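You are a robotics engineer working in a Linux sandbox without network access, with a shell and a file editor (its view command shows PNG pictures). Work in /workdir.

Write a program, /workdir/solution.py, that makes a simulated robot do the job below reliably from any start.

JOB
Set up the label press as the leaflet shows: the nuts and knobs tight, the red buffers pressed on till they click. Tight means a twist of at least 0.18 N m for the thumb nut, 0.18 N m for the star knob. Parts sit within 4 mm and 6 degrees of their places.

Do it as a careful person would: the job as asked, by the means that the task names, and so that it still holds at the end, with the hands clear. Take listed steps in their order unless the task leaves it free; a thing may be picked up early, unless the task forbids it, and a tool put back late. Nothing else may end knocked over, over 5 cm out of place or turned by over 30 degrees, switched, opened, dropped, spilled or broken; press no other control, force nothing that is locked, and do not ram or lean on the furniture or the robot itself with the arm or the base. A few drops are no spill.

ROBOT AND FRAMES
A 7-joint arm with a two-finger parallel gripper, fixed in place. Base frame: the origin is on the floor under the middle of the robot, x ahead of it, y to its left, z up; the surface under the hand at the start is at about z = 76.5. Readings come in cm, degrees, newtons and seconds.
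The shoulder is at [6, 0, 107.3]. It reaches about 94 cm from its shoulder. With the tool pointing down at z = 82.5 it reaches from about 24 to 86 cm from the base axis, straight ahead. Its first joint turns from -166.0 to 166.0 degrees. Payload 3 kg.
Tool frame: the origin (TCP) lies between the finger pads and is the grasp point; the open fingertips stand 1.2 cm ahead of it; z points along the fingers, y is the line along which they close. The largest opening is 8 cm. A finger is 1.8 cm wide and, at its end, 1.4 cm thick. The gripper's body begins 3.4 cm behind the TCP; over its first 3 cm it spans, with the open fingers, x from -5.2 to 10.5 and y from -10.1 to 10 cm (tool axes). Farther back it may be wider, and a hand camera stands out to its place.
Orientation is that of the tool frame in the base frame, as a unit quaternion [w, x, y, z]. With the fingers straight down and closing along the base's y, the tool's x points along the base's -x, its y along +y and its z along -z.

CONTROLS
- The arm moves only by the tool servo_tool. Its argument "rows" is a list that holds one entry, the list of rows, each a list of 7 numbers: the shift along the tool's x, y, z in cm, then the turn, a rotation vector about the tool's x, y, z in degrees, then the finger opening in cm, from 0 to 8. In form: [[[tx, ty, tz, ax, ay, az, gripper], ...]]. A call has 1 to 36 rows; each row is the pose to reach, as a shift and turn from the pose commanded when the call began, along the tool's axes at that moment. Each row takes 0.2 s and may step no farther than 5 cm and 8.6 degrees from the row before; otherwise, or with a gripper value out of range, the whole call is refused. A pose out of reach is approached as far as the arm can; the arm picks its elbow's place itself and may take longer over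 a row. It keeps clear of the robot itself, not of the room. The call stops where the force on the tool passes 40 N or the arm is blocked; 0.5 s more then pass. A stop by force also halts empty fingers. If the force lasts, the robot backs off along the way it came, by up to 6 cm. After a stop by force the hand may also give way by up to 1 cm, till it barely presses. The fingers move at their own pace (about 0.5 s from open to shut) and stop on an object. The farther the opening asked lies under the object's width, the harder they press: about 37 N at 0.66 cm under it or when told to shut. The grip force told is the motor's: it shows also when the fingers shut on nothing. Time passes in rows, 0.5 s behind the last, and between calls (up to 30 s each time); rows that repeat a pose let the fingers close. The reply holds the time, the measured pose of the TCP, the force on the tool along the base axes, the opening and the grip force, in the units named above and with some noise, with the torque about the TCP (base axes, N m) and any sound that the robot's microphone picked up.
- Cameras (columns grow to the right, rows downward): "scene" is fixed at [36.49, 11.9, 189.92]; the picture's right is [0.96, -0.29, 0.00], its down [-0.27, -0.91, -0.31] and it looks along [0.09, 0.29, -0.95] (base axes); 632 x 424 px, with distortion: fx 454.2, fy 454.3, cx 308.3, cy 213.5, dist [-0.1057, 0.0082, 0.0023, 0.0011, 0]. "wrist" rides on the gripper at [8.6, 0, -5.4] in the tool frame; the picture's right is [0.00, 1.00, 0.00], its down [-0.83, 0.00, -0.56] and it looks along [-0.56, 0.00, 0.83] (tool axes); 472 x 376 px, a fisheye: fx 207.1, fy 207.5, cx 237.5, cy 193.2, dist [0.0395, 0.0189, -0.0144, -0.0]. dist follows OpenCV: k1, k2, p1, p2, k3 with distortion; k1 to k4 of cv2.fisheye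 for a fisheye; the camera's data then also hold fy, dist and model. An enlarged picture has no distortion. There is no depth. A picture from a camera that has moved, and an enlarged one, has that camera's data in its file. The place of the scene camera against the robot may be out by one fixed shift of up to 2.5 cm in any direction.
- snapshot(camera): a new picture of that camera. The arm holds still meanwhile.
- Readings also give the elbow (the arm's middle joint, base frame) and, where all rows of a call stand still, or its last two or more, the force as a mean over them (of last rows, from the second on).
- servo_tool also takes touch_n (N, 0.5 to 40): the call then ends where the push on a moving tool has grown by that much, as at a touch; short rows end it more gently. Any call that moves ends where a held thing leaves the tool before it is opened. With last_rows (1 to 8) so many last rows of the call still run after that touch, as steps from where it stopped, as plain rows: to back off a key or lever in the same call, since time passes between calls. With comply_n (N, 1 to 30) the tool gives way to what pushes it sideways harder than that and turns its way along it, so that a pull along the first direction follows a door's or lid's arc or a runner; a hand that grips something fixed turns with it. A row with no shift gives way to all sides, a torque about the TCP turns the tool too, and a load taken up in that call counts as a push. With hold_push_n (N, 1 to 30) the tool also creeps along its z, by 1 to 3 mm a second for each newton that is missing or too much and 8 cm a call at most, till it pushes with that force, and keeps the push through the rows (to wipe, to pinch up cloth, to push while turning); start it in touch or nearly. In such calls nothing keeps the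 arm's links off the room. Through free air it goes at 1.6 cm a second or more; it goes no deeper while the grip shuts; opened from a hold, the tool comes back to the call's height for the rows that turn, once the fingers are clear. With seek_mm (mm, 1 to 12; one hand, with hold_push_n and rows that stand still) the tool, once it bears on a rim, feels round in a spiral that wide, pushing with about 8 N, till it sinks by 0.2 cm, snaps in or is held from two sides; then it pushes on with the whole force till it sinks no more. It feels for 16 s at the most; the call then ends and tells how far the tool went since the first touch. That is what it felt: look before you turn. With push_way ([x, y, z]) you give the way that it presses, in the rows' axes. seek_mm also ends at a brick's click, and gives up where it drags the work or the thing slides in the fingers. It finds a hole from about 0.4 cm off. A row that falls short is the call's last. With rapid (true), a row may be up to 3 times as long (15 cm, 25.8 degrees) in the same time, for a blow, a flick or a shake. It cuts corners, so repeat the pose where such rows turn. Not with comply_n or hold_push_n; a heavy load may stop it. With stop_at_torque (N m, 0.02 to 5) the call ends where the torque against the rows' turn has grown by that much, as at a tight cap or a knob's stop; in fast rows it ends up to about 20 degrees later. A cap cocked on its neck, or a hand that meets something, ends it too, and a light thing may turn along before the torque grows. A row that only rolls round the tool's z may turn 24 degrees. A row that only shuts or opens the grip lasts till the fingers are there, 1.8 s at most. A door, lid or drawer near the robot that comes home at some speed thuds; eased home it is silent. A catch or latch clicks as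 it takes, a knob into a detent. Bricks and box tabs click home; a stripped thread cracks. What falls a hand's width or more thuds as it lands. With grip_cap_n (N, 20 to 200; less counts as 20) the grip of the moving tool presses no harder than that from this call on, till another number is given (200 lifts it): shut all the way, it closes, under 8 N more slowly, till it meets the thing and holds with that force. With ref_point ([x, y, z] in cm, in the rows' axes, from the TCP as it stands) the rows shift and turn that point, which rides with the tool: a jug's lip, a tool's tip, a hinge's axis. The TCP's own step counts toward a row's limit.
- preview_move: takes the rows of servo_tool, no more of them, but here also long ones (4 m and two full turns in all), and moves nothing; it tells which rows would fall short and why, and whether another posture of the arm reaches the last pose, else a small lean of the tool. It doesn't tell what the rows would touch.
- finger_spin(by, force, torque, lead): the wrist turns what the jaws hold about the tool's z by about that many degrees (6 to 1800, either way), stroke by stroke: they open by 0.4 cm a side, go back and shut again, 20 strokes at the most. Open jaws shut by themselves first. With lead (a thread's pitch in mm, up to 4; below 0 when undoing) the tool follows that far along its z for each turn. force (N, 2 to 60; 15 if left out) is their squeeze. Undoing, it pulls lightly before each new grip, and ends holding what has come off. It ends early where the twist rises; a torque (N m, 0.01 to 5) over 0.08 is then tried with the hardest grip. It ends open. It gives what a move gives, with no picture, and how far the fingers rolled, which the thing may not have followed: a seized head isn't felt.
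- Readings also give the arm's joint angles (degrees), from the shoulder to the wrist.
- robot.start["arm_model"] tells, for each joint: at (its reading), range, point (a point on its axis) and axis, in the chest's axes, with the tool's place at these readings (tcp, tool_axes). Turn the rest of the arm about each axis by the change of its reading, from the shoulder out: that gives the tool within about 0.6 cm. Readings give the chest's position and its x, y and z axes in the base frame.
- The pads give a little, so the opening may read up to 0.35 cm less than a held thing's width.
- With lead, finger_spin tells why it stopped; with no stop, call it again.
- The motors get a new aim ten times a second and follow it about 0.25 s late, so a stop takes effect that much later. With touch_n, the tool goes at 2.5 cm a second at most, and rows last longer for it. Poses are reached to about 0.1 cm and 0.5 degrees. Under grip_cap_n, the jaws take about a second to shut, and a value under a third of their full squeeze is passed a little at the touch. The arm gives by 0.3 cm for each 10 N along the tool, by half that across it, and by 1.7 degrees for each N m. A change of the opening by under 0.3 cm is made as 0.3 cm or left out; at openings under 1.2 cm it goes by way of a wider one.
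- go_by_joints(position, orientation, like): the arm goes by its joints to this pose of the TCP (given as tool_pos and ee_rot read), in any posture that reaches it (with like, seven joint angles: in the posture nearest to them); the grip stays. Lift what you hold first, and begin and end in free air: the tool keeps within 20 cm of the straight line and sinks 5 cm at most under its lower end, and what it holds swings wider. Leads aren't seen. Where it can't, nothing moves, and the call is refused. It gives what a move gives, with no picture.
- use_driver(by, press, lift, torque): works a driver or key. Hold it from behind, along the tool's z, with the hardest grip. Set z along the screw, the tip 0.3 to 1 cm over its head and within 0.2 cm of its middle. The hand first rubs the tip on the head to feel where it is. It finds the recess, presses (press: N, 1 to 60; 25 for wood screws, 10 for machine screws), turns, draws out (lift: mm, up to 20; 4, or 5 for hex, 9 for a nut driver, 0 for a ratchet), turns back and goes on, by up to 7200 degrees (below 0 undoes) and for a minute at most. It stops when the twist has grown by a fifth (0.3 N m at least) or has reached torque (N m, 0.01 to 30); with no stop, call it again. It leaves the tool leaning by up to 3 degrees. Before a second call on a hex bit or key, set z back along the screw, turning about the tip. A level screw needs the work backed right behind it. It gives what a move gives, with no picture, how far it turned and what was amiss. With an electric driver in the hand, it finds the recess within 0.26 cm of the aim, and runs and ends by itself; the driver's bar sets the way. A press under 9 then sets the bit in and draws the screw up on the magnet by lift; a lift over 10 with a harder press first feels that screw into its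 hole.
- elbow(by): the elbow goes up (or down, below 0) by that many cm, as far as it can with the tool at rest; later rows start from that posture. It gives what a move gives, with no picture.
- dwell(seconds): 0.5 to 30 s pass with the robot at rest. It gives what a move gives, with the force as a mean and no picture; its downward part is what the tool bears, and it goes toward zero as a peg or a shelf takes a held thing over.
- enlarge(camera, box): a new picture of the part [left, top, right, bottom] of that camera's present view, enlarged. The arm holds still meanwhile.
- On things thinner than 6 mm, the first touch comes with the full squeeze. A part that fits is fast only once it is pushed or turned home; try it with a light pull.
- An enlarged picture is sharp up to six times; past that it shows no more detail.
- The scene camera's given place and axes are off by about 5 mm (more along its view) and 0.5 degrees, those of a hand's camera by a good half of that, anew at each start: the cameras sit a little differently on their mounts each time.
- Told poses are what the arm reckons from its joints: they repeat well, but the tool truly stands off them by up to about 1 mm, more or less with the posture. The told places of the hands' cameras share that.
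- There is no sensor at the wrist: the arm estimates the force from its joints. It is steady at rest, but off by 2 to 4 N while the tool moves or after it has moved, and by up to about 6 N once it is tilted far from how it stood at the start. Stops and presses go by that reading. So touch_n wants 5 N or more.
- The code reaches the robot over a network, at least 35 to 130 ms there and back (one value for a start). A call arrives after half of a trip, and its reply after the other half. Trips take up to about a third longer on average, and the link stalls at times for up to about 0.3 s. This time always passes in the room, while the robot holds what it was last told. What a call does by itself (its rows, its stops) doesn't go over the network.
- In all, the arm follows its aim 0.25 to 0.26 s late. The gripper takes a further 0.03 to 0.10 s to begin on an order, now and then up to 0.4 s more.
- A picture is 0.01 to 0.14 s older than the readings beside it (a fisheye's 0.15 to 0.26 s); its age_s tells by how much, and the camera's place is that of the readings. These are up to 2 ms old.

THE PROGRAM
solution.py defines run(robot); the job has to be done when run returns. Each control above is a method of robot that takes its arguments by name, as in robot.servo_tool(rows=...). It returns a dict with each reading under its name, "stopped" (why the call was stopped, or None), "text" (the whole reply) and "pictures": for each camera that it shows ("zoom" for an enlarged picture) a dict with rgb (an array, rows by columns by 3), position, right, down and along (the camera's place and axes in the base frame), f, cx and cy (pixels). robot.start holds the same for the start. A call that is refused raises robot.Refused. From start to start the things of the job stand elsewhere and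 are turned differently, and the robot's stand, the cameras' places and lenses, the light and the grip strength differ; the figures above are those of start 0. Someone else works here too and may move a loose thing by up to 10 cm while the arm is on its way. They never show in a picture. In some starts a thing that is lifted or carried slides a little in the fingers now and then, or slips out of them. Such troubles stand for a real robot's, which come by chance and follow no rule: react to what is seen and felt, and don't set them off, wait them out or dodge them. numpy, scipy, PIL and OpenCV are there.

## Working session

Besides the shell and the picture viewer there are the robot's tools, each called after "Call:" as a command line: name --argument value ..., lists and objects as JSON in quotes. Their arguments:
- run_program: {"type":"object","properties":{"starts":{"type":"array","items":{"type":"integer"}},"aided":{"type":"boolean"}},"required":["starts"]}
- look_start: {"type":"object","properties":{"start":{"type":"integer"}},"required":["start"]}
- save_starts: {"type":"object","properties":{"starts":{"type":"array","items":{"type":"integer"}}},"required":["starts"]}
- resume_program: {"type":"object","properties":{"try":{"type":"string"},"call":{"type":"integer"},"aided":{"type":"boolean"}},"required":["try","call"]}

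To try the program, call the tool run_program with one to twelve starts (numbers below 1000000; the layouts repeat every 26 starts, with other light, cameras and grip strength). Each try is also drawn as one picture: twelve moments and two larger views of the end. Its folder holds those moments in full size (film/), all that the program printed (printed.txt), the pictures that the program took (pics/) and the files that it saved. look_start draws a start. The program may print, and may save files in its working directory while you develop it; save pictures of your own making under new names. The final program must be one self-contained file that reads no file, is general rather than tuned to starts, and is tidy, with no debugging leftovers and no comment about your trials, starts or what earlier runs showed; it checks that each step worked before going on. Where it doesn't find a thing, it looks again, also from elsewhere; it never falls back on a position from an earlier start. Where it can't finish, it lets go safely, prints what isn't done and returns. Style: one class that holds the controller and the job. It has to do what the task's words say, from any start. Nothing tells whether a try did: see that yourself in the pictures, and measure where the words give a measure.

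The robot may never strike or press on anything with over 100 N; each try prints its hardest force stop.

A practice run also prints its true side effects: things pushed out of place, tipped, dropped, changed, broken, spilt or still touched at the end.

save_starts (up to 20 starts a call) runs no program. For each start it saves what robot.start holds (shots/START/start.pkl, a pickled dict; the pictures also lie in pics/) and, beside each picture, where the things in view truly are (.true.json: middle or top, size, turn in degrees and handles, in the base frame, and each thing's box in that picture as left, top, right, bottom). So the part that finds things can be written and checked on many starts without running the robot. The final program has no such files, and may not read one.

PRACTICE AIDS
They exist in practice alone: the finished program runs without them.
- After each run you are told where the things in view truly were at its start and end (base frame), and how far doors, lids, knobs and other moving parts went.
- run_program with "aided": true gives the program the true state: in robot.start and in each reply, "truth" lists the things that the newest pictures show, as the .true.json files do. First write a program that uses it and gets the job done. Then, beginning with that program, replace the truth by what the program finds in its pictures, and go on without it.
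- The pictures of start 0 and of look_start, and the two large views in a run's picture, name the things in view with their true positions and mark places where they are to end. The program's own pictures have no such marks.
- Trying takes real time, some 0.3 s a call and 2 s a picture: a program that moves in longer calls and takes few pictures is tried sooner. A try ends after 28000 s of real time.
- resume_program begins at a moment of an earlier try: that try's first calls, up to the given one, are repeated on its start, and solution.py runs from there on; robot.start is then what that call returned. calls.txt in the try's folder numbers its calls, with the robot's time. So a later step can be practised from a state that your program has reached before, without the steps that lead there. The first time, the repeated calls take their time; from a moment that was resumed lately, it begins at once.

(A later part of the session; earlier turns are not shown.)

```bash
cd /workdir; cat src/a_geo.py src/b_models.py
```

```text
import contextlib
import functools
import itertools
from types import SimpleNamespace as Record

import cv2
import numpy as np
from scipy.spatial import ConvexHull
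from scipy.spatial.transform import Rotation

# ---------------------------------------------------------------- frames
# Lengths are in cm and angles in degrees. A pose is a 4 x 4 matrix.


def pose(shift=(0, 0, 0), turn=(0, 0, 0)):
    out = np.eye(4)
    out[:3, :3] = Rotation.from_rotvec(turn, degrees=True).as_matrix()
    out[:3, 3] = shift
    return out


def upright(x, y, z, yaw=0.0):
    return pose((x, y, z), (0, 0, yaw))


def inverse(T):
    out = np.eye(4)
    out[:3, :3] = T[:3, :3].T
    out[:3, 3] = -T[:3, :3].T @ T[:3, 3]
    return out


def about(point, turn):
    """The motion that turns things about a point."""
    return pose(point, turn) @ pose(-np.asarray(point))


def turned_only(T):
    out = T.copy()
    out[:3, 3] = 0
    return out


def apply(T, points):
    return np.asarray(points, float) @ T[:3, :3].T + T[:3, 3]


def turn_of(T):
    return Rotation.from_matrix(T[:3, :3]).as_rotvec(degrees=True)


def unit(v):
    v = np.asarray(v, float)
    return v / np.maximum(np.linalg.norm(v, axis=-1, keepdims=True), 1e-9)


def heading(v):
    return float(np.degrees(np.arctan2(v[1], v[0])))


def wrap(angle, period=360.0):
    return (angle + period / 2) % period - period / 2


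# ---------------------------------------------------------------- cameras

GAMMA = 2.2


def make_view(picture):
    """A picture with its camera: T is the camera's pose (right, down, along)."""
    axes = np.array([picture["right"], picture["down"], picture["along"]], float).T
    u, _, vt = np.linalg.svd(axes)
    T = np.eye(4)
    T[:3, :3], T[:3, 3] = u @ vt, picture["position"]
    light = cv2.GaussianBlur(picture["rgb"].astype(np.float32) ** GAMMA, (0, 0), 0.7)
    return Record(rgb=picture["rgb"], light=light, T=T, hand=[], lens=picture.get("model"), dist=picture.get("dist"),
                  f=np.array([picture["f"], picture.get("fy", picture["f"])]),
                  c=np.array([picture["cx"], picture["cy"]]))


def to_pixels(view, v):
    """Pixels of points given in the camera's axes."""
    if view.lens == "fisheye":
        r = np.maximum(np.hypot(v[..., 0], v[..., 1]), 1e-9)
        a = np.arctan2(r, v[..., 2])
        bent = np.where(a < 1.09, a * np.polyval([*view.dist[::-1], 1.0], a * a), 3.0)
        return view.c + view.f * v[..., :2] * (bent / r)[..., None]
    xy = v[..., :2] / np.maximum(v[..., 2:], 1e-3)
    if view.lens == "radial":
        k1, k2, p1, p2, k3 = view.dist
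        x, y = xy[..., 0], xy[..., 1]
        r2 = x * x + y * y
        gain = np.where(r2 < 1.5, 1 + r2 * (k1 + r2 * (k2 + r2 * k3)), 1.0)
        xy = np.stack([x * gain + 2 * p1 * x * y + p2 * (r2 + 2 * x * x),
                       y * gain + p1 * (r2 + 2 * y * y) + 2 * p2 * x * y], -1)
    return view.c + view.f * xy


def project(view, points):
    return to_pixels(view, apply(inverse(view.T), points))


def in_picture(view, pixels, margin=0):
    h, w = view.rgb.shape[:2]
    return ((pixels >= margin) & (pixels <= np.array([w, h]) - 1 - margin)).all(-1)


def sample(image, pixels):
    flat = np.clip(pixels, -1e4, 1e4).astype(np.float32).reshape(pixels.shape[0], -1, 2)
    out = cv2.remap(image, flat[..., 0], flat[..., 1], cv2.INTER_LINEAR, borderMode=cv2.BORDER_REPLICATE)
    return out.reshape(pixels.shape[:-1] + image.shape[2:])


# ---------------------------------------------------------------- shapes
# A shape holds points on its sharp edges (with the edges' directions), its round
# sides (whose outline depends on the eye) and the convex solids that it is made of.

SPACING = 0.15


def shape(*pieces, edges=(), sides=(), solids=()):
    return Record(edges=[*edges] + [e for p in pieces for e in p.edges],
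                  sides=[*sides] + [s for p in pieces for s in p.sides],
                  solids=[*solids] + [s for p in pieces for s in p.solids])


def moved(T, item):
    R = T[:3, :3]
    return shape(edges=[(apply(T, p), t @ R.T) for p, t in item.edges],
                 sides=[(apply(T, a), apply(T, b), ra, rb) for a, b, ra, rb in item.sides],
                 solids=[Record(corners=apply(T, s.corners), normals=s.normals @ R.T,
                                offsets=s.offsets + s.normals @ R.T @ T[:3, 3]) for s in item.solids])


def line(a, b, trim=0.12):
    a, b = np.array(a, float), np.array(b, float)
    length = np.linalg.norm(b - a)
    count = int(np.clip(length / SPACING + 0.37, 3, 40))
    points = a + np.linspace(trim, length - trim, count)[:, None] * unit(b - a)
    return shape(edges=[(points, np.tile(unit(b - a), (count, 1)))])


def loop(x, y, z, radius):
    """A level closed edge; radius is a number or a function of the angle."""
    at = radius if callable(radius) else lambda angle: radius + 0 * angle
    count = int(np.clip(2 * np.pi * at(0.0) / SPACING, 24, 60))
    angle = (np.arange(count) + 0.5) * 2 * np.pi / count

    def point(a):
        return np.column_stack([x + at(a) * np.cos(a), y + at(a) * np.sin(a), z + 0 * a])
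    return shape(edges=[(point(angle), unit(point(angle + 0.01) - point(angle - 0.01)))])


def frame(xs, ys, z, trim=0.12):
    corners = [(xs[0], ys[0], z), (xs[1], ys[0], z), (xs[1], ys[1], z), (xs[0], ys[1], z)]
    return shape(*[line(a, b, trim) for a, b in zip(corners, corners[1:] + corners[:1])])


def solid(corners):
    """The convex body round some points, without marked edges."""
    corners = np.array(corners, float)
    faces = np.unique(ConvexHull(corners).equations.round(6) + 0.0, axis=0)
    return shape(solids=[Record(corners=corners, normals=faces[:, :3], offsets=-faces[:, 3])])


def brick(xs, ys, zs):
    return solid(list(itertools.product(xs, ys, zs)))


def box(xs, ys, zs, trim=0.12):
    posts = [line((x, y, zs[0]), (x, y, zs[1])) for x in xs for y in ys] if trim < 0.3 else []
    return shape(brick(xs, ys, zs), frame(xs, ys, zs[0], trim), frame(xs, ys, zs[1], trim), *posts)


def cushion(xs, ys, zs, radius):
    """A box with rounded edges."""
    core = [np.array(c) for c in itertools.product(*[(a + radius, b - radius) for a, b in (xs, ys, zs)])]
    sides = [(a, b, radius, radius) for a, b in itertools.combinations(core, 2) if (a != b).sum() == 1]
    return shape(solid([c + radius * way for c in core for way in (*np.eye(3), *-np.eye(3))]), sides=sides)


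def drum(x, y, zs, radius, top=None):
    """An upright cylinder, or a cone if it has another radius at its top, without marked edges."""
    return solid([(x + r * np.cos(angle), y + r * np.sin(angle), z)
                  for r, z in zip((radius, top or radius), zs) for angle in np.arange(12) * np.pi / 6])


def rod(x, y, zs, radius, top=None):
    side = (np.array([x, y, zs[0]], float), np.array([x, y, zs[1]], float), radius, top or radius)
    return shape(drum(x, y, zs, radius, top), sides=[side])


def skin(boxes, grow, spacing):
    """Points all over the faces of some boxes."""
    out = []
    for spans in boxes:
        ticks = [np.linspace(a - grow, b + grow, int((b - a + 2 * grow) / spacing) + 2) for a, b in spans]
        grid = np.stack(np.meshgrid(*ticks, indexing="ij"), -1)
        inner = np.zeros(grid.shape[:3], bool)
        inner[1:-1, 1:-1, 1:-1] = True
        out.append(grid[~inner])
    return np.vstack(out)


def body_points(item):
    """Points all over a shape's convex pieces."""
    out = []
    for s in item.solids:
        points = skin([list(zip(s.corners.min(0), s.corners.max(0)))], 0, 0.3)
        out += [s.corners, points[(points @ s.normals.T < s.offsets + 0.02).all(1)]]
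    return np.vstack(out)


def outline(item, eye):
    """Points and directions of all edges of a shape, for an eye given in the shape's frame."""
    points, tangents = [p for p, _ in item.edges], [t for _, t in item.edges]
    for a, b, ra, rb in item.sides:
        axis, length = unit(b - a), np.linalg.norm(b - a)
        away = (eye - a) - ((eye - a) @ axis) * axis
        lean = (ra + (rb - ra) * ((eye - a) @ axis) / length) / max(np.linalg.norm(away), 1e-6)
        if abs(lean) < 0.95:
            share = np.linspace(0.08, 0.92, int(np.clip(length / SPACING + 0.37, 3, 20)))[:, None]
            for sign in (1, -1):
                out = lean * unit(away) + sign * np.sqrt(1 - lean ** 2) * np.cross(axis, unit(away))
                points.append((a + ra * out) * (1 - share) + (b + rb * out) * share)
                tangents.append(np.tile(unit(b - a + (rb - ra) * out), (len(share), 1)))
    return np.vstack(points), np.vstack(tangents)


def hidden(points, eye, solids, grow):
    """Which points lie behind or inside the solids, each grown by that much."""
    out = np.zeros(len(points), bool)
    rays = eye - points
    for s in solids:
        gap, rate = s.offsets + grow - points @ s.normals.T, rays @ s.normals.T
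        reach = gap / np.where(np.abs(rate) < 1e-9, 1e-9, rate)
        enter = np.where(rate <= -1e-9, reach, 0).max(1).clip(0)
        out |= enter < np.where(rate > -1e-9, reach, 1).min(1).clip(None, 1)
    return out


# ---------------------------------------------------------------- fitting shapes to pictures


def find_edges(view, item, T, reach, screens=()):
    """Looks for the visible edges of a shape at pose T within reach (cm) of where they should be."""
    eye = apply(inverse(T), view.T[:3, 3])
    points, tangents = outline(item, eye)
    world = apply(T, points)
    pixels = project(view, world)
    seen = in_picture(view, pixels, 4) & ~hidden(points, eye, item.solids, -0.02)
    seen &= ~hidden(world, view.T[:3, 3], screens, 0.08)
    along = project(view, apply(T, points + 0.01 * tangents)) - pixels
    scale = view.f[0] / apply(inverse(view.T), world)[:, 2].clip(1)
    index = np.flatnonzero(seen & (np.linalg.norm(along, axis=1) > 0.002 * scale))
    along, pixels, scale = unit(along[index]), pixels[index], scale[index]
    across = along[:, ::-1] * (1, -1)
    found = Record(view=view, index=index, points=points[index], across=across, scale=scale,
                   pixels=pixels, strength=np.zeros(len(index)))
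    if len(index) == 0:
        return found
    span = np.clip(reach * scale, 2.0, 60.0)
    steps = np.arange(-np.ceil(span.max()) - 2, np.ceil(span.max()) + 2.1, 0.5)
    grid = (pixels[:, None, None] + steps[None, :, None, None] * across[:, None, None]
            + np.array([-2.0, -1.0, 0.0, 1.0, 2.0])[None, None, :, None] * along[:, None, None])
    light = sample(view.light, grid).mean(2)
    slope, contrast = (np.linalg.norm(p[:, 4:] - p[:, :-4], axis=2) for p in (light, np.sqrt(light ** (1 / GAMMA) + 8)))
    steps = steps[2:-2]
    peak = (slope >= np.roll(slope, 1, 1)) & (slope >= np.roll(slope, -1, 1)) & (np.abs(steps) <= span[:, None])
    merit = peak * np.minimum(contrast, 2.0 + 0.1 * contrast) * np.exp(-(steps / span[:, None]) ** 2)
    best, rows = merit.argmax(1).clip(1, len(steps) - 2), np.arange(len(index))
    left, middle, right = (slope[rows, best + k] for k in (-1, 0, 1))
    offset = steps[best] + 0.25 * np.clip((left - right) / np.minimum(left - 2 * middle + right, -1e-6), -1, 1)
    found.pixels = pixels + offset[:, None] * across
    found.strength = np.where(merit[rows, best] > 0, np.clip((contrast[rows, best] - 0.3) / 0.9, 0, 1), 0)
    return found


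def fit(views, item, T, spread, reaches, axes=np.eye(3), screens=(), mount_spread=None):
    """Fits the pose of a shape to its edges in pictures, and with mount_spread the camera's mount too.

    spread says how far the pose may be off: shifts along the axes, then turns about them.
    The result's support is the share of the visible edges that were found in their place.
    """
    sigma = np.maximum(np.r_[spread, np.zeros(6) if mount_spread is None else mount_spread], 1e-5)
    start, cameras, x = T, [view.T for view in views], np.zeros(12)
    for reach in reaches:
        normal, pull, found, total = np.diag(sigma ** -2.0), -x / sigma ** 2, 0.0, 0
        for view in views:
            edges = find_edges(view, item, T, reach, [*screens, *view.hand])
            world = apply(T, edges.points)
            local = apply(inverse(view.T), world)
            misses = [((to_pixels(view, local + step) - edges.pixels) * edges.across).sum(1) / edges.scale
                      for step in np.vstack([np.zeros(3), 1e-3 * np.eye(3)])]
            miss, slope = misses[0], (np.array(misses[1:]) - misses[0]).T / 1e-3
            outward = slope @ view.T[:3, :3].T
            rates = np.hstack([outward @ axes, np.radians(np.cross(world - T[:3, 3], outward)) @ axes,
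                               -slope, -np.radians(np.cross(local, slope))])
            weight = edges.strength / (1 + (miss / np.maximum(reach / 2, 0.8 / edges.scale)) ** 2) ** 2
            weight *= 10 / max(len(miss), 40) / (0.015 ** 2 + (0.25 / edges.scale) ** 2)
            normal += (rates.T * weight) @ rates
            pull -= (rates.T * weight) @ miss
            found += edges.strength @ (np.abs(miss) < 0.04 + 0.7 / edges.scale)
            total += len(miss)
        x += np.linalg.solve(normal, pull)
        T = pose(start[:3, 3] + axes @ x[:3], axes @ x[3:6]) @ turned_only(start)
        if mount_spread is not None:
            for view, camera in zip(views, cameras):
                view.T = camera @ pose(x[6:9], x[9:])
    return Record(T=T, support=found / max(total, 1), found=found, change=x[:6], mount=pose(x[6:9], x[9:]))


# ---------------------------------------------------------------- the press and its parts
# The board's frame lies in the middle of its top, with x along it and y toward the hinge.
# A part's frame lies in the middle of its underside.

BOARD_THICKNESS = 2.0
SIDES = (1, -1)


def span(half, middle=0.0):
    return middle - half, middle + half


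def pin(x, y, zs, radius, tip, chamfer):
    return shape(rod(x, y, (zs[0], zs[1] - chamfer), radius), loop(x, y, zs[1], tip))


def holes(places, z, radius):
    return shape(*[loop(x, y, z, radius) for x, y in places])


def disc(zs, radius):
    return shape(rod(0, 0, zs, radius), loop(0, 0, zs[0], radius), loop(0, 0, zs[1], radius))


def board_shape():
    pieces = [brick(span(18.46), span(13.46), (-BOARD_THICKNESS, 0)), frame(span(18.46), span(13.46), 0, 1.2),
              box(span(4.97), (3.43, 4.59), (0, 1.15)),
              drum(-15.2, -3, (0, 0.91), 2.59), loop(-15.2, -3, 0.91, 2.59), loop(-15.2, -3, 0.91, 2.12)]
    for s in SIDES:
        pieces += [holes([(16.79 * s, 11.77), (16.79 * s, -11.81)], 0.12, 0.685), loop(10.84 * s, -6.02, 0, 0.44),
                   pin(8.5 * s, 11.4, (0, 4.65), 0.3, 0.25, 0.05), pin(8.5 * s, 7.6, (0, 3.8), 0.3, 0.17, 0.12),
                   pin(4.3 * s, -3, (0, 1.1), 0.4, 0.277, 0.12), pin(7 * s, -10.5, (0, 0.9), 0.3, 0.175, 0.12),
                   box(span(0.445, 15.2 + 0.855 * s), span(4.8, -3), (0, 1.6))]
    return shape(*pieces)


def block_shape():
    pieces = [brick(span(1.1), span(3.1), (0, 1.58)), frame(span(1.1), span(3.1), 0),
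              holes([(0, 1.9), (0, -1.9)], 3.0, 0.33)]
    for s in SIDES:
        pieces += [brick(span(1.1), (0.65 * s, 3.1 * s), (0, 2.96)), line((-1.1, 3.1 * s, 2.96), (1.1, 3.1 * s, 2.96)),
                   line((1.1 * s, -0.65, 1.58), (1.1 * s, 0.65, 1.58))]
        for x in span(1.1):
            pieces += [line((x, 0.8 * s, 2.96), (x, 3.1 * s, 2.96)), line((x, 3.1 * s, 0), (x, 3.1 * s, 2.96)),
                       line((x, 0.65 * s, 1.58), (x, 0.65 * s, 2.8))]
    return shape(*pieces)


def arm_shape():
    lying = pose((0, 2.8, 0.9), (0, 90, 0))
    pieces = [box(span(7.27), (1.55, 3.85), (0, 1.8)), brick(span(6), (-3.82, 1.55), (0, 0.56))]
    pieces += [line((-6, -3.82, z), (6, -3.82, z)) for z in (0, 0.56)]
    for s in SIDES:
        pieces += [moved(lying, shape(rod(0, 0, sorted((7.27 * s, 10 * s)), 0.5), loop(0, 0, 10 * s, 0.5))),
                   pin(3.5 * s, -2.2, (0.56, 3.8), 0.3, 0.25, 0.05)]
        pieces += [line((6 * s, -3.82, z), (6 * s, 1.55, z)) for z in (0, 0.56)]
    return shape(*pieces)


def screen_shape():
    bars = [brick(span(10), ys, (0, 1.55)) for ys in ((-8.6, -6.62), (6.38, 8.6))]
    bars += [brick((8 * s, 10 * s), span(8.6), (0, 1.55)) for s in SIDES]
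    return shape(*bars, brick(span(8), (-6.62, 6.38), (0, 0.08)), frame(span(10), span(8.6), 0),
                 frame(span(10), span(8.6), 1.55), frame(span(8), (-6.62, 6.38), 1.55),
                 frame(span(7.02), (-5.69, 5.47), 0.08), holes([(3.5, 7.5), (-3.5, 7.5)], 1.58, 0.335))


def knob_shape():
    def lobes(angle):
        return 1.37 + 0.133 * np.cos(5 * angle)
    return shape(drum(0, 0, (0.55, 1.75), 1.3), loop(0, 0, 1.75, lobes), loop(0, 0, 0.55, lobes),
                 loop(0, 0, 1.75, 0.33), loop(0, 0, 0, 0.33), disc((0, 0.55), 0.9))


def slab(half_x, half_y, height, places, radius, trim=0.12):
    return shape(box(span(half_x), span(half_y), (0, height), trim), holes(places, height, radius),
                 holes(places, 0, radius))


def leaflet_shape(low, high):
    """A level slice of the leaflet's wedge; its frame lies in the middle of its front foot."""
    corners = [(21 * s, y, z) for s in SIDES for z in (low, high) for y in (0.51 * z, 19.3 - 0.21 * z)]
    return shape(solid(corners), *[line(corners[i], corners[j]) for i, j in ((0, 4), (0, 1), (0, 2), (4, 5), (4, 6))])


def grip(point, across, width, depth, cost=0.0):
    """A place to take a thing: the fingers close along across (None: any way square to its axis) on that width.

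    The faces that they meet reach as far as depth round the point.
    """
    return Record(point=np.array(point, float), across=across, width=width, depth=depth, cost=cost)


def kind(name, item, colours, period, falls=(), grips=(), bulk=None):
    """A kind of thing. It looks the same every period degrees (0: round) and may lie turned by each of falls.

    It is looked for by the colours before the comma and may show those behind it too.
    """
    corners = np.vstack([s.corners for s in item.solids])
    middle = (corners.min(0) + corners.max(0)) / 2
    rests = []
    for turn in [(0, 0, 0), *falls]:
        turned = pose(turn=turn) @ pose(-middle)
        rests.append(Record(T=pose((0, 0, -apply(turned, corners)[:, 2].min())) @ turned,
                            period=period if np.linalg.norm(turn) in (0, 180) else 360))
    return Record(name=name, shape=item, solids=(bulk or item).solids, period=period, rests=rests, grips=grips,
                  key=colours.split(",")[0].split(), colours=colours.replace(",", "").split(), corners=corners,
                  middle=middle, size=np.ptp(corners, axis=0), points=body_points(item) if grips else None)


X, Y, Z = np.eye(3)
OVER, ON_X, ON_Y = (180, 0, 0), (0, 90, 0), (90, 0, 0)
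BOARD = kind("board", board_shape(), "board", 180)
BOARD_RIM = frame(span(18.46), span(13.46), 0, 1.2)
STAND = kind("stand", box(span(8.5), span(1.8), (0, 1.85)), "wood, brown", 180)
LEAFLET = kind("leaflet", leaflet_shape(0, 5), "white, grey board wood teal blue", 360,
               bulk=shape(*[leaflet_shape(z, z + 2.2) for z in np.arange(0, 26, 2.2)]))
PARTS = {part.name: part for part in (
    kind("screen", screen_shape(), "blue, wood yellow board", 360, (),
         [grip((0, 7.49, 0.8), Y, 2.2, 0.8), grip((0, -7.61, 0.8), Y, 2.0, 0.8, 6)]
         + [grip((9 * s, y, 0.8), X, 2.0, 0.8, 6 + abs(y) / 4) for s in SIDES for y in (0, -4, 4)]),
    kind("arm", arm_shape(), "teal, white grey", 360, (OVER,),
         [grip((x, 2.7, 1.0), Y, 2.3, 0.85, abs(x)) for x in (0, 3, -3)]),
    kind("platen", slab(5.5, 2.8, 1.56, [(4.3, 0), (-4.3, 0)], 0.44, 0.6), "white, grey", 180, (ON_Y,),
         [grip((x, 0, 0.8), Y, 5.6, 0.8, abs(x)) for x in (0, 2.5, -2.5, 4.6, -4.6)]),
    kind("clamp", slab(5.5, 1.0, 0.98, [(3.5, 0), (-3.5, 0)], 0.33), "white, grey", 180, (ON_Y,),
         [grip((x, 0, 0.5), Y, 2.0, 0.55, abs(x)) for x in (0, 3, -3, 4.8, -4.8)]),
    kind("squeegee", shape(cushion(span(4), span(0.89), (2.05, 5.42), 0.44), box(span(4), span(0.28), (0, 2.6))),
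         "brown green, wood", 180, (ON_Y,), [grip((x, 0, 4.0), Y, 1.8, 1.2, abs(x)) for x in (0, 1.5, -1.5, 3, -3)]),
    kind("block", block_shape(), "teal", 180, (OVER, ON_X, ON_Y),
         [grip((0, 0, 1.7), Y, 6.2, 1.1), grip((0, 0, 1.3), X, 2.2, 0.4, 0.5)]
         + [grip((0, y * s, 1.7), X, 2.2, 1.1, cost) for s in SIDES for y, cost in ((1.9, 1), (2.9, 7))]),
    kind("pot", shape(rod(0, 0, (0, 3.2), 1.98), loop(0, 0, 0, 1.98), disc((3.2, 4.18), 2.1)), "white blue, grey",
         0, (OVER, ON_X), [grip((0, 0, 3.2), None, 4.2, 1.0)]),
    kind("strap", slab(1.1, 3.1, 0.98, [(0, 1.9), (0, -1.9)], 0.33), "white, grey", 180, (ON_X,),
         [grip((0, 0, 0.5), Y, 6.2, 0.55), grip((0, 0, 0.5), X, 2.2, 0.55, 0.2)]
         + [grip((0, y * s, 0.5), X, 2.2, 0.55, cost) for s in SIDES for y, cost in ((1.9, 1.5), (2.9, 7))]),
    kind("peg", shape(disc((0, 1.35), 0.4), rod(0, 0, (1.35, 4.55), 0.75), rod(0, 0, (4.55, 5.4), 0.75, 0.4),
                      loop(0, 0, 1.35, 0.75), loop(0, 0, 5.4, 0.4)), "yellow", 0, (ON_X,),
         [grip((0, 0, 3.3), None, 1.5, 0.75), grip((0, 0, 4.2), None, 1.5, 0.75, 2), grip((0, 0, 2.7), Z, 5.4, 0.4, 5)]),
    kind("knob", knob_shape(), "grey", 72, (OVER, ON_X),
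         [grip((0, 0, 1.3), upright(0, 0, 0, yaw)[:3, 0], 2.8, 0.45) for yaw in range(0, 360, 72)]),
    kind("nut", shape(disc((0.5, 1.5), 1.25), disc((0, 0.5), 0.88), holes([(0, 0)], 1.5, 0.33),
                      holes([(0, 0)], 0, 0.33)), "yellow", 0, (OVER, ON_X), [grip((0, 0, 1.2), None, 2.55, 0.3)]),
    kind("buffer", shape(disc((0, 1.8), 0.8), holes([(0, 0)], 0, 0.3)), "red", 0, (OVER, ON_X),
         [grip((0, 0, 1.2), None, 1.6, 0.6)]),
)}

# The leaflet's steps: a part, what it sits on, and its place (x, y, z, yaw) in that thing's frame.
STEPS = [
    *[("block", "board", (8.5 * s, 9.5, 0, 0)) for s in SIDES],
    ("arm", "board", (0, 6.7, 1.2, 0)),
    *[("strap", "board", (8.5 * s, 9.5, 3.0, 0)) for s in SIDES],
    *[("nut", "board", (8.5 * s, 11.4, 4.0, 0)) for s in SIDES],
    ("platen", "board", (0, -3, 0, 0)),
    *[("buffer", "board", (7 * s, -10.5, 0, 0)) for s in SIDES],
    *[("peg", "board", (10.84 * s, -6.02, -1.35, 0)) for s in SIDES],
    ("screen", "arm", (0, -9.7, 0.6, 0)),
    ("clamp", "arm", (0, -2.2, 2.2, 0)),
    *[("knob", "arm", (3.5 * s, -2.2, 3.2, 0)) for s in SIDES],
    ("pot", "board", (-15.2, -3, 0, 0)),
    ("squeegee", "board", (15.2, -3, 0, 90)),
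]


# ---------------------------------------------------------------- the hand and the arm

LENS = np.array([[0, -0.8271, -0.562, 8.63], [1, 0, 0, 0], [0, -0.562, 0.8271, -5.37], [0, 0, 0, 1]])
SHOULDER = np.array([6.0, 0.0, 107.3])
WRIST_REACH = 71.6
ROLL_SPAN = 155.0
CLEAR_SIGHT = 14.0
PICTURE_SIZE = np.array([472, 376])
PALM = np.s_[345:372, 150:320]


def hand_pose(point, yaw, tilt=0.0):
    """The tool at a point, its camera side toward yaw and raised by tilt, the fingers closing level."""
    return upright(*point, yaw) @ pose(turn=(0, -tilt, 0)) @ pose(turn=(180, 0, 0))


def hand_yaw(T):
    return heading(T[:3, 1]) + 90.0


def hand_tilt(T):
    return heading((-T[2, 2], T[2, 0]))


def hand_lean(T):
    return float(np.degrees(np.arccos(np.clip(-T[2, 2], -1, 1))))


def finger_boxes(opening):
    """The fingers from their tips back, as spans along the tool's x, y and z."""
    steps = [(-0.15, 1.45, -1.0, 1.2), (0.8, 2.0, -1.7, -0.2), (1.2, 2.6, -2.5, -1.0), (1.6, 3.2, -3.4, -1.8)]
    return [(span(0.95), sorted((s * (opening / 2 + a), s * (opening / 2 + b))), (top, tip))
            for s in SIDES for a, b, top, tip in steps]


BODY_BOXES = [(span(2.7), span(10.2), (-5.5, -3.4)), (span(3.3), span(10.2), (-10.5, -5.5)),
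              ((-5.2, -2.4), span(2.2), (-8.0, -3.4)), ((6.7, 10.6), span(1.7), (-8.5, -3.4)),
              ((3.0, 8.0), span(1.2), (-11.0, -6.0)), (span(5.0), span(5.0), (-27.0, -10.5))]


@functools.lru_cache(None)
def finger_skin(opening):
    return skin(finger_boxes(opening), 0.05, 0.35)


BODY_SKIN = np.vstack([skin(BODY_BOXES[:-1], 0.3, 0.7), skin(BODY_BOXES[-1:], 0.5, 1.5)])
HOUSING_SKIN = 6.5 * unit(skin([(span(1), span(1), span(1))], 0, 0.25))


def wrist_of(T):
    """The middle of the wrist for a tool pose, and the hand's roll against the arm (0: camera toward the base)."""
    along = T[:3, 2]
    back = T[:3, 3] - 20.7 * along
    outward = unit((back - SHOULDER) - ((back - SHOULDER) @ along) * along)
    roll = heading((-outward @ T[:3, 0], np.cross(outward, T[:3, 0]) @ along))
    return back - 8.8 * outward, wrap(roll - 45.0) + 45.0


def in_reach(T, slack=0.0):
    wrist, roll = wrist_of(T)
    return 26 < np.linalg.norm(wrist - SHOULDER) < WRIST_REACH + slack and abs(roll - 45) < ROLL_SPAN + 20 * slack


def between(start, goal, pace=4.3):
    """Poses from after start to goal, pace apart at most, turning the way round that the last joint allows."""
    swing = wrap(heading(goal[:3, 3] - SHOULDER) - heading(start[:3, 3] - SHOULDER))
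    rough = swing + wrist_of(goal)[1] - wrist_of(start)[1]
    turn = rough + wrap(hand_yaw(goal) - hand_yaw(start) - rough)
    rest = turn_of(inverse(pose(turn=(0, 0, turn)) @ start) @ goal)
    shift = goal[:3, 3] - start[:3, 3]
    count = int(max(np.linalg.norm(shift) / pace, (abs(turn) + np.linalg.norm(rest)) / 7.5)) + 1
    return [pose(start[:3, 3] + share * shift, (0, 0, share * turn)) @ turned_only(start) @ pose(turn=share * rest)
            for share in np.arange(1, count + 1) / count]


def raised(T, height):
    return pose((0, 0, height)) @ T


# ---------------------------------------------------------------- room to move
# A relief is a map of the heights of everything on the table.

CELL = 0.25
MAP_CORNER = np.array([-70.0, -130.0])
MAP_SIZE = (1040, 820)


def paint(size, outlines):
    mask = np.zeros(size, np.uint8)
    for corners in outlines:
        cv2.fillConvexPoly(mask, cv2.convexHull(np.clip(16 * corners, -4e5, 4e5).astype(np.int32)), 1, shift=4)
    return mask


def disk(radius):
    return cv2.getStructuringElement(cv2.MORPH_ELLIPSE, (2 * int(radius + 0.5) + 1,) * 2)


def relief_of(things, floor):
    relief = np.full(MAP_SIZE, floor, np.float32)
    for corners in sorted((apply(t.T, s.corners) for t in things for s in t.part.solids), key=lambda c: c[:, 2].max()):
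        hull = cv2.convexHull((16 * (corners[:, :2] - MAP_CORNER) / CELL).astype(np.int32))
        cv2.fillConvexPoly(relief, hull, max(floor, corners[:, 2].max()), shift=4)
    return relief


def map_cells(points):
    column, row = np.moveaxis(np.rint((points[..., :2] - MAP_CORNER) / CELL).astype(int), -1, 0)
    return row.clip(0, MAP_SIZE[0] - 1), column.clip(0, MAP_SIZE[1] - 1)


def headroom(relief, points):
    return float((points[:, 2] - relief[map_cells(points)]).min())


def hand_points(T, opening):
    return np.vstack([apply(T, finger_skin(round(opening, 1))), apply(T, BODY_SKIN), wrist_of(T)[0] + HOUSING_SKIN])
```

```bash
cd /workdir; cat src/c_vision.py; sed -n 1,250p src/d_job.py
```

```text
# ---------------------------------------------------------------- finding things
# A colour is log red/green, log blue/green and log green, each against the table's.

PALETTE = {
    "table": [(0, 0, 0), (0.02, -0.03, -0.3), (0.02, -0.05, -0.6)],
    "board": [(-0.09, -0.07, 0.8), (-0.06, -0.13, 0.3)],
    "white": [(-0.2, 0.22, 1.05), (-0.15, 0.15, 0.6)],
    "grey": [(-0.19, 0.2, 0), (-0.19, 0.22, -0.7), (-0.13, 0.15, -1.4)],
    "teal": [(-0.7, 0.17, 0.2), (-0.8, 0.1, -0.6), (-0.5, 0.1, -1.2)],
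    "yellow": [(0, -1.1, 0.8), (0, -0.5, 0.8), (0.13, -0.7, -0.2)],
    "wood": [(0.06, -0.2, 0.7), (0.16, -0.33, 0.1), (0.22, -0.4, -0.6)],
    "red": [(0.7, 0, -0.3), (0.9, 0, -1.2)],
    "blue": [(-0.85, 0.7, 0.1), (-0.1, 0.55, -1.5)],
    "brown": [(0.12, -0.04, -0.55), (0.25, -0.15, -1.0), (0.3, -0.1, -1.6)],
    "green": [(-1.0, -0.55, -0.4), (-0.45, -0.3, -0.9)],
}
SHADE_WEIGHTS = np.array([1.0, 1.0, 0.22])
SHADES = np.vstack(list(PALETTE.values())) * SHADE_WEIGHTS
SHADE_NAMES = np.array([name for name, shades in PALETTE.items() for _ in shades])
TABLE_ON_WHITE = np.array([0.18, -0.2, -0.6])


def log_colours(rgb):
    red, green, blue = np.moveaxis(np.log(rgb + 8.0), -1, 0)
    return np.stack([red - green, blue - green, green], -1)


def top_view(view, middle, half, cell, table_colour):
    """The picture laid on a level plane round a point, with each cell's nearest shade."""
    ticks = np.arange(-half, half, cell)
    x, y = np.meshgrid(middle[0] + ticks, middle[1] + ticks)
    pixels = project(view, np.stack([x, y, np.full(x.shape, middle[2])], -1))
    top = Record(view=view, eye=view.T[:3, 3], corner=np.array([x[0, 0], y[0, 0]]), z=middle[2], cell=cell,
                 size=x.shape, seen=in_picture(view, pixels))
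    top.seen &= ~shadow(top, view.hand, np.eye(4))
    colours = log_colours(sample(cv2.GaussianBlur(view.rgb.astype(np.float32), (0, 0), 0.6), pixels)) - table_colour
    bare = top.seen & (np.hypot(colours[..., 0], colours[..., 1]) < 0.05)
    if bare.sum() > 0.03 * top.seen.sum():
        colours[..., 2] -= np.median(colours[bare, 2])
    top.shades = ((colours * SHADE_WEIGHTS) @ SHADES.T - (SHADES ** 2).sum(1) / 2).argmax(-1)
    return top


def coloured(top, colours):
    return np.isin(SHADE_NAMES, colours)[top.shades] & top.seen


def cells(top, points):
    """Where points appear in a top view."""
    scale = (top.eye[2] - top.z) / np.maximum(top.eye[2] - points[..., 2:], 0.2)
    return (top.eye[:2] + (points[..., :2] - top.eye[:2]) * scale - top.corner) / top.cell


def shadow(top, solids, T):
    return paint(top.size, [cells(top, apply(T, s.corners)) for s in solids]) > 0


def in_view(top, thing):
    """Whether all of a thing would show in a top view."""
    at = np.rint(cells(top, apply(thing.T, thing.part.corners))).astype(int)
    return bool(((at > 5) & (at < top.size[0] - 5)).all() and grown(top, ~top.seen, 0.5)[at[:, 1], at[:, 0]].sum() == 0)


def grown(top, mask, margin):
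    return cv2.dilate(mask.astype(np.uint8), disk(margin / top.cell)) > 0


def slide(grid, solids, T, reach, rim):
    """Shifts a pose to where its outline holds the highest scores and a rim round it the lowest."""
    outlines = [cells(grid, apply(T, s.corners)) for s in solids]
    rim, reach = int(rim / grid.cell) + 1, int(reach / grid.cell) + 1
    low = np.floor(np.vstack(outlines).min(0)) - rim
    size = (np.vstack(outlines).max(0) - low + rim + 2).astype(int).clip(1, 400)
    inside = paint(size[::-1], [o - low for o in outlines])
    template = (1.5 * inside - 0.5 * cv2.dilate(inside, disk(rim))).astype(np.float32)
    patch = cv2.warpAffine(grid.score, np.column_stack([np.eye(2), reach - low]), (size + 2 * reach).tolist(),
                           flags=cv2.INTER_NEAREST)
    _, best, _, at = cv2.minMaxLoc(cv2.matchTemplate(patch, template, cv2.TM_CCORR))
    out = T.copy()
    out[:2, 3] += (np.array(at) - reach) * grid.cell * (grid.eye[2] - T[2, 3]) / (grid.eye[2] - grid.z)
    return best / max(np.abs(template).sum(), 1), out


def score_grid(top, part, taken):
    """How well each cell suits a thing's colours, in cells as coarse as its size allows."""
    score = np.where(coloured(top, part.colours), np.where(taken, 0.2, 1.0), -1.0 * top.seen).astype(np.float32)
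    factor = int(np.clip(np.sqrt(np.prod(np.sort(part.size)[1:])) / 22, top.cell, 0.5) / top.cell)
    return Record(eye=top.eye, z=top.z, cell=top.cell * factor, corner=top.corner + top.cell * (factor - 1) / 2,
                  score=cv2.resize(score, None, fx=1 / factor, fy=1 / factor, interpolation=cv2.INTER_AREA))


def matches(grid, part, rest, seed, level):
    """The few poses near a seed at which a thing's outline fits the scores best, with their merits."""
    height = level + apply(rest.T, part.middle)[2]
    x, y = grid.eye[:2] + (seed - grid.eye[:2]) * (grid.eye[2] - height) / (grid.eye[2] - grid.z)
    length, solids = part.size.max(), part.shape.solids
    step, rim = np.clip(120 / length, 9, 18), max(0.3, 0.04 * length)
    found = [slide(grid, solids, upright(x, y, level, yaw) @ rest.T, 0.4 * length, rim)
             for yaw in np.arange(0, max(rest.period, 1), step)]
    peaks = [m for i, m in enumerate(found) if m[0] >= max(0.2, found[i - 1][0], found[(i + 1) % len(found)][0])]
    out = []
    for _, T in sorted(peaks, key=lambda m: -m[0])[:4]:
        turns = step * np.linspace(-0.5, 0.5, 5) if rest.period else [0]
        out.append(max((slide(grid, solids, about(apply(T, part.middle), turn * Z) @ T, 0.5 + 0.1 * length, rim)
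                        for turn in turns), key=lambda m: m[0]))
    return [m for m in out if m[0] > max(o[0] for o in out) - 0.12]


def seeds(top, part, taken):
    """Places at which to try a thing: the middles of the patches of its colour, several in a large patch."""
    mask = (coloured(top, part.key) & ~taken).astype(np.uint8)
    mask = cv2.morphologyEx(cv2.morphologyEx(mask, cv2.MORPH_OPEN, disk(0.2 / top.cell)), cv2.MORPH_CLOSE, disk(3))
    count, patches = cv2.connectedComponents(mask)
    thin, middling, long = np.sort(part.size)
    for k in range(1, count):
        points = top.corner + np.argwhere(patches == k)[:, ::-1] * top.cell
        area, extent = len(points) * top.cell ** 2, np.ptp(points, axis=0) + top.cell
        if area > max(0.2 * thin * long, 0.12 * middling * long) and extent.max() < 25 + 1.5 * long:
            tile = ((points - points.min(0)) / extent * np.ceil(extent / (1.5 * long))).astype(int) @ (1000, 1)
            yield from (points[tile == t].mean(0) for t in np.unique(tile) if (tile == t).mean() > 0.03)


def find_board(top):
    """The pose in which the board's outline fits a top view best, but for a half turn."""
    grid = score_grid(top, BOARD, np.zeros(top.size, bool))
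    middle = top.corner + top.cell * top.size[0] / 2
    return max((slide(grid, BOARD.solids[:1], upright(*middle, top.z, yaw), top.cell * top.size[0] / 2 - 20, 2)
                for yaw in range(0, 180, 3)), key=lambda m: m[0])


def find_leaflet(top, board):
    """Fits the leaflet to the white foot that faces the board from behind."""
    grid = score_grid(top, LEAFLET, shadow(top, BOARD.solids, board))
    foot = brick(span(21), (0, 3), (0, 0.1)).solids
    _, T = max((slide(grid, foot, board @ upright(0, 26, -BOARD_THICKNESS, yaw), 16, 3) for yaw in range(-40, 41, 2)),
               key=lambda m: m[0])
    return fit([top.view], LEAFLET.shape, T, (2, 2, 0, 0, 0, 4), (1.5, 1.0, 0.6, 0.4, 0.2))


def off_table(top):
    """The cells beyond the table's edges."""
    ground = cv2.morphologyEx(coloured(top, ["table", "board"]).astype(np.uint8), cv2.MORPH_OPEN, disk(0.5 / top.cell))
    if not ground.any():
        return np.ones(top.size, bool)
    return ~grown(top, paint(top.size, [cv2.findNonZero(ground)[:, 0]]), 1.0)


def judge(top, thing, taken, screens, spread=(0.5, 0.5, 0, 0, 0, 8)):
    """Fits a thing to the edges and rates it from 0 to 1 by them and by its colours."""
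    fitted = fit([top.view], thing.part.shape, thing.T, spread, (0.4, 0.25, 0.15, 0.1), screens=screens)
    cover = shadow(top, thing.part.shape.solids, fitted.T)
    mine = coloured(top, thing.part.colours) & ~taken
    rim = grown(top, cover, 0.7) & ~grown(top, cover, 0.25)
    filled = mine[cover].sum() / max((cover & ~taken & top.seen).sum(), 0.6 * cover.sum(), 1)
    spilt = (mine & coloured(top, thing.part.key) | ~top.seen)[rim].sum() / max(rim.sum(), 1)
    quality = fitted.support ** 0.4 * filled * (1 - spilt) ** 2
    return Record(part=thing.part, T=fitted.T, quality=float(quality), cover=cover, fixed=False)


def recognise(top, parts, taken, levels_at, screens):
    """The things of these kinds in a top view, outside the cells that are taken by known things."""
    taken, things = taken.copy(), []

    def accept(tries, least):
        for thing in sorted(tries, key=lambda t: -t.quality ** 4 * t.cover.sum()):
            if thing.quality > least and taken[thing.cover].mean() < 0.45:
                things.append(thing)
                taken[grown(top, thing.cover, 0.25)] = True

    doubtful = []
    for fallen, part in itertools.product((False, True), parts):
        rests = part.rests[1:] if fallen else part.rests[:1]
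        tries, places = [], list(seeds(top, part, taken)) if rests else []
        grid = score_grid(top, part, taken) if places else None
        for seed, rest in itertools.product(places, rests):
            for level in levels_at(seed, 4.0):
                tries += [judge(top, Record(part=part, T=T), taken, screens)
                          for merit, T in matches(grid, part, rest, seed, level)
                          if merit > 0.35 and level in levels_at(apply(T, part.middle)[:2], 0.0)]
        for thing in tries:
            thing.quality -= 0.08 * fallen
        accept(tries, 0.8)
        doubtful += tries
    accept(doubtful, 0.5)
    return things


# ---------------------------------------------------------------- the robot and its job

BOARD_HEIGHT = 76.5
TALLEST_PART = 5.5
TILTS = (0, 10, -10, 20, -20, 25, -25, 30, 35, 40, 45, 50, 55, 60)
# Styles of grasp: how much wider than the thing the fingers open, the hand's skew against it, and a penalty.
STYLES = [(1.4, (0, 0, 0), 0), (0.7, (0, 0, 0), 4),
          *[(1.6 + skew / 20, (0, 0, skew * s), 8 + skew / 5) for skew in (15, 30) for s in SIDES],
          *[(1.4 + skew / 12, (skew * s, 0, 0), 8 + skew / 4) for skew in (12, 20, 33) for s in SIDES]]
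SCREWED = ("nut", "knob")
PRESSED = ("buffer",)
TIPPY = ("peg", "squeegee")
TWIST = 0.3
PITCH_MM = 1.0
ATTEMPTS = 9


def closing_yaws(thing, hold):
    """The headings of the hand with which the fingers close on a grip."""
    if hold.across is None and abs(thing.T[2, 2]) > 0.9:
        return np.arange(0, 360, 15)
    across = np.cross(thing.T[:3, 2], Z) if hold.across is None else thing.T[:3, :3] @ hold.across
    return [heading(across) + 90 * s for s in SIDES] if abs(across[2]) < 0.2 else []


def like_poses(part, T):
    """The poses in which a part serves as well as in T."""
    return [T @ upright(0, 0, 0, yaw) for yaw in range(0, 360, part.period if part.period > 90 else 15)]


def strain(T):
    """How awkward a pose is for the arm."""
    wrist, roll = wrist_of(T)
    return max(0, np.linalg.norm(wrist - SHOULDER) - 70) * 0.6 + max(0, abs(roll - 45) - 140) / 15 + hand_lean(T) / 10


def middle_of(thing):
    return apply(thing.T, thing.part.middle)


def corners_of(thing):
    return apply(thing.T, thing.part.corners)


class LabelPress:
    """Finds the parts of the label press and puts them together as the leaflet shows."""

    def __init__(self, robot):
        self.robot = robot
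        self.offset = np.zeros(3)
        self.read(robot.start)
        self.opening = 8.0
        self.mount = np.eye(4)
        self.table = BOARD_HEIGHT - BOARD_THICKNESS
        self.table_colour = None
        self.board = None
        self.things = []
        self.ground = None
        self.held = None
        self.shunned = []
        self.done = 0

    # ------------------------------------------------------------ moving

    def read(self, reply):
        """Takes in a reply. The offset brings told tool poses into the frame of the camera's told places."""
        self.reply = reply
        self.tool = np.eye(4)
        self.tool[:3, :3] = Rotation.from_quat(np.roll(reply["ee_rot"], -1)).as_matrix()
        self.tool[:3, 3] = reply["tool_pos"] + self.offset
        return reply

    def follow(self, poses, **options):
        """Goes through the poses; False if something stopped it."""
        for first in range(0, len(poses), 35):
            steps = [inverse(self.tool) @ T for T in poses[first:first + 35]]
            rows = [[*map(float, step[:3, 3]), *map(float, turn_of(step)), float(self.opening)] for step in steps]
            if self.read(self.robot.servo_tool(rows=[rows], **options))["stopped"]:
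                if "as was asked" not in self.reply["stopped"]: print("   stopped:", self.reply["stopped"][:150], self.reply["time"])  # dev
                return False
        return True

    def go(self, poses):
        """Goes through the poses in free air, and checks that the hand got there with all that it held."""
        arrived = self.follow(poses + poses[-1:])
        if self.held and not self.holding():
            raise RuntimeError(f"the {self.held.part.name} slipped out of the fingers")
        miss = inverse(poses[-1]) @ self.tool
        if not arrived or np.linalg.norm(miss[:3, 3]) > 0.8 or np.linalg.norm(turn_of(miss)) > 4:
            print("   miss", miss[:3, 3].round(1), turn_of(miss).round(0), self.reply["joint angles"], self.reply["text"][-200:])  # dev
            self.shunned.append(poses[-1])
            raise RuntimeError("the arm did not get where it was sent")

    def move(self, goal, pace=4.3):
        self.go(between(self.tool, goal, pace))

    def set_fingers(self, opening):
        self.opening = opening
        self.follow([self.tool] * 3)

    def relief(self, margin=0.0, without=(), extra=()):
        relief = relief_of([t for t in self.things if not any(t is w for w in without)] + list(extra), self.table)
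        return cv2.dilate(relief, disk(margin / CELL)) if margin else relief

    def moving_points(self, T):
        points = [hand_points(T, self.held.hold.width if self.held else self.opening)]
        if self.held:
            points.append(apply(T @ self.held.inside, self.held.part.points))
        return np.vstack(points)

    def route(self, goal, relief):
        """Poses that lead straight up, across above everything, and straight down to the goal."""
        def drawn_in(T):
            outward = (T[:3, 3] - SHOULDER) * (1, 1, 0)
            return pose(-unit(outward) * np.clip(np.linalg.norm(outward) - 58, 0, 20)) @ T

        def legs(stops):
            return [T for a, b in zip(stops, stops[1:]) for T in between(a, b)]

        def at_least(T, z):
            return raised(T, max(0, z - T[2, 3]))

        options = []
        for detour in ([], [drawn_in(self.tool)], [drawn_in(goal)], [drawn_in(self.tool), drawn_in(goal)]):
            stops = [self.tool, *detour, goal]
            z = max(T[2, 3] - headroom(relief, self.moving_points(T)) for T in [self.tool] + legs(stops)) + 1.5
            stops = [at_least(T, z) for T in stops]
            poses = legs([self.tool, stops[0]]) + stops[:1] + legs(stops) + stops[-1:] + legs([stops[-1], goal])
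            options.append((10 * sum(not in_reach(T, 0.3) for T in poses) + z + 0.3 * len(poses), poses))
        return min(options, key=lambda option: option[0])[1]

    def travel(self, goal):
        """Goes to a pose high enough to clear any loose part, as one may have been moved."""
        self.go(self.route(goal, np.maximum(self.relief(1.0), self.table + TALLEST_PART - 0.5)))

    def dislike(self, T):
        """How awkward a pose is, the more so where the hand has failed before."""
        return strain(T) + sum(3.0 for bad in self.shunned if np.linalg.norm((bad - T)[:2, 3]) < 1.5
                               and np.linalg.norm(turn_of(inverse(bad) @ T)) < 20)

    # ------------------------------------------------------------ looking

    def view_of(self, picture):
        view = make_view(picture)
        tool = view.T @ inverse(LENS)
        self.tool, self.offset = tool, self.offset + tool[:3, 3] - self.tool[:3, 3]
        view.T = view.T @ self.mount
        boxes = finger_boxes(self.reply["width"]) + BODY_BOXES[:2]
        view.hand = moved(self.tool, shape(*[brick(*spans) for spans in boxes])).solids
        return view

    def snapshot(self):
        return self.view_of(self.robot.snapshot(camera="wrist")["pictures"]["wrist"])

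    def enlarge(self, middle, half):
        middle = np.clip(middle, half, PICTURE_SIZE - half)
        frame_box = [int(v) for v in (*(middle - half), *(middle + half))]
        return self.view_of(self.robot.enlarge(camera="wrist", box=frame_box)["pictures"]["zoom"])

    def close_up(self, points):
        """A picture that holds these points."""
        wide = make_view(self.robot.start["pictures"]["wrist"])
        wide.T = self.tool @ LENS @ self.mount
        pixels = project(wide, points).clip(0, PICTURE_SIZE)
        half = max(np.ptp(pixels, axis=0).max() / 2 + 12, 40)
        return self.snapshot() if half > 140 else self.enlarge((pixels.min(0) + pixels.max(0)) / 2, half)

    def eye_pose(self, point, distance, yaw, tilt, sight=CLEAR_SIGHT):
        """The tool pose from which the camera sees a point clear of the fingers."""
        T = hand_pose((0, 0, 0), yaw, tilt)
        ray = np.array([-np.sin(np.radians(sight)), 0, np.cos(np.radians(sight))])
        T[:3, 3] = point - T[:3, :3] @ (distance * ray + LENS[:3, 3])
        return T

    def look_at(self, point, distance, turn=0.0):
        """Brings the camera over a point, turned by about that much from how it stands."""
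        relief = self.relief(2.0)
        options = sorted((abs(change) / 90 + abs(tilt - CLEAR_SIGHT) / 12 + extra / 3, change, tilt, extra)
                         for change in range(-180, 180, 15) for tilt in (0, 14, 28, 40) for extra in (0, 6, 12))
        for _, change, tilt, extra in options:
            T = self.eye_pose(point, distance + extra, hand_yaw(self.tool) + turn + change, tilt)
            if in_reach(T) and self.dislike(T) < strain(T) + 1 and headroom(relief, self.moving_points(T)) > 2.5:
                self.travel(T)
                return True
        return False

    def calibrate(self):
        """Finds the board, and with it how the camera sits on the hand."""
        view = self.snapshot()
        places = [(x, y, BOARD_HEIGHT) for x, y in ((45, 35), (55, 0), (10, 55), (45, -35))]
        while True:
            self.table_colour = np.median(log_colours(view.rgb[PALM].reshape(-1, 3)), 0) + TABLE_ON_WHITE
            merit, T = find_board(top_view(view, (*self.tool[:2, 3], BOARD_HEIGHT), 70, 0.5, self.table_colour))
            if merit > 0.5 and self.study_board(T):
                return
            if not places:
                raise RuntimeError("the board was not found")
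            self.look_at(T[:3, 3] if merit > 0.2 and len(places) == 4 else np.array(places[-1]), 40)
            places.pop()
            view = self.snapshot()

    def study_board(self, T):
        """Looks at the board from all sides and fits its pose together with the camera's mount."""
        loose = (1, 1, 1, 0, 0, 3)
        self.mount = np.eye(4)
        self.look_at(T[:3, 3], 38)
        wide, close = [self.snapshot()], []
        _, T = find_board(top_view(wide[0], T[:3, 3], 40, 0.5, self.table_colour))
        T = fit(wide, BOARD_RIM, T, loose, (1.5, 1.0, 0.6, 0.3)).T
        self.things = [Record(part=BOARD, T=T, fixed=True)]
        facing = heading(T[:3, 3] - SHOULDER) + 180
        for roll, tilt, distance in ((-90, 0, 27), (0, -10, 22), (0, 25, 30), (90, 25, 22), (180, 28, 28), (180, 0, 20)):
            eye = self.eye_pose(T[:3, 3], distance, facing + roll, tilt, 20)
            if in_reach(eye) and self.follow(between(self.tool, eye) + [eye]):
                wide.append(self.snapshot())
                close.append(self.enlarge(PICTURE_SIZE / 2 - (0, 70), 110))
        rough = fit(wide, BOARD_RIM, T, loose, (1.8, 1.4, 1.0, 0.7, 0.5, 0.3), mount_spread=(0.5,) * 6)
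        for view in close:
            view.T = view.T @ rough.mount
        T = max((fit(wide, BOARD.shape, rough.T @ upright(0, 0, 0, yaw), loose, (0.2,)) for yaw in (0, 180)),
                key=lambda fitted: fitted.support).T
        fine = fit(wide + close, BOARD.shape, T, loose, (0.3, 0.2, 0.15, 0.1, 0.06), mount_spread=(0.5,) * 6)
        print("board", fine.T[:3, 3].round(2), "support %.2f" % fine.support)  # dev
        if fine.support < 0.6 or len(close) < 4:
            return False
        self.mount, self.table = rough.mount @ fine.mount, fine.T[2, 3] - BOARD_THICKNESS
        self.board = Record(part=BOARD, T=fine.T, fixed=True)
        self.things = [self.board]
        beside = apply(fine.T, [(x * s, y, -BOARD_THICKNESS) for s in SIDES for x in range(21, 28) for y in range(-15, 16)])
        colours = []
        for view in wide:
            pixels = project(view, beside)
            seen = in_picture(view, pixels) & ~hidden(beside, view.T[:3, 3], view.hand, 0)
            colours.append(log_colours(sample(view.rgb, pixels[None])[0][seen]))
        self.table_colour = np.median(np.vstack(colours), 0)
        return True

    def on_table(self, x, y):
        return apply(self.board.T, (x, y, -BOARD_THICKNESS))

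    def levels_at(self, place, margin):
        """The heights at which a thing may lie at a place."""
        beyond = (np.abs(apply(inverse(self.board.T), (*place, 0))[:2]) - BOARD.size[:2] / 2).max()
        return [self.table] * int(beyond > -margin) + [self.table + BOARD_THICKNESS] * int(beyond <= margin)

    def screens(self, point, radius, without=None):
        """The solids near a point that may hide something."""
        solids = [s for t in self.things if t is not without for s in moved(t.T, shape(solids=t.part.solids)).solids]
```

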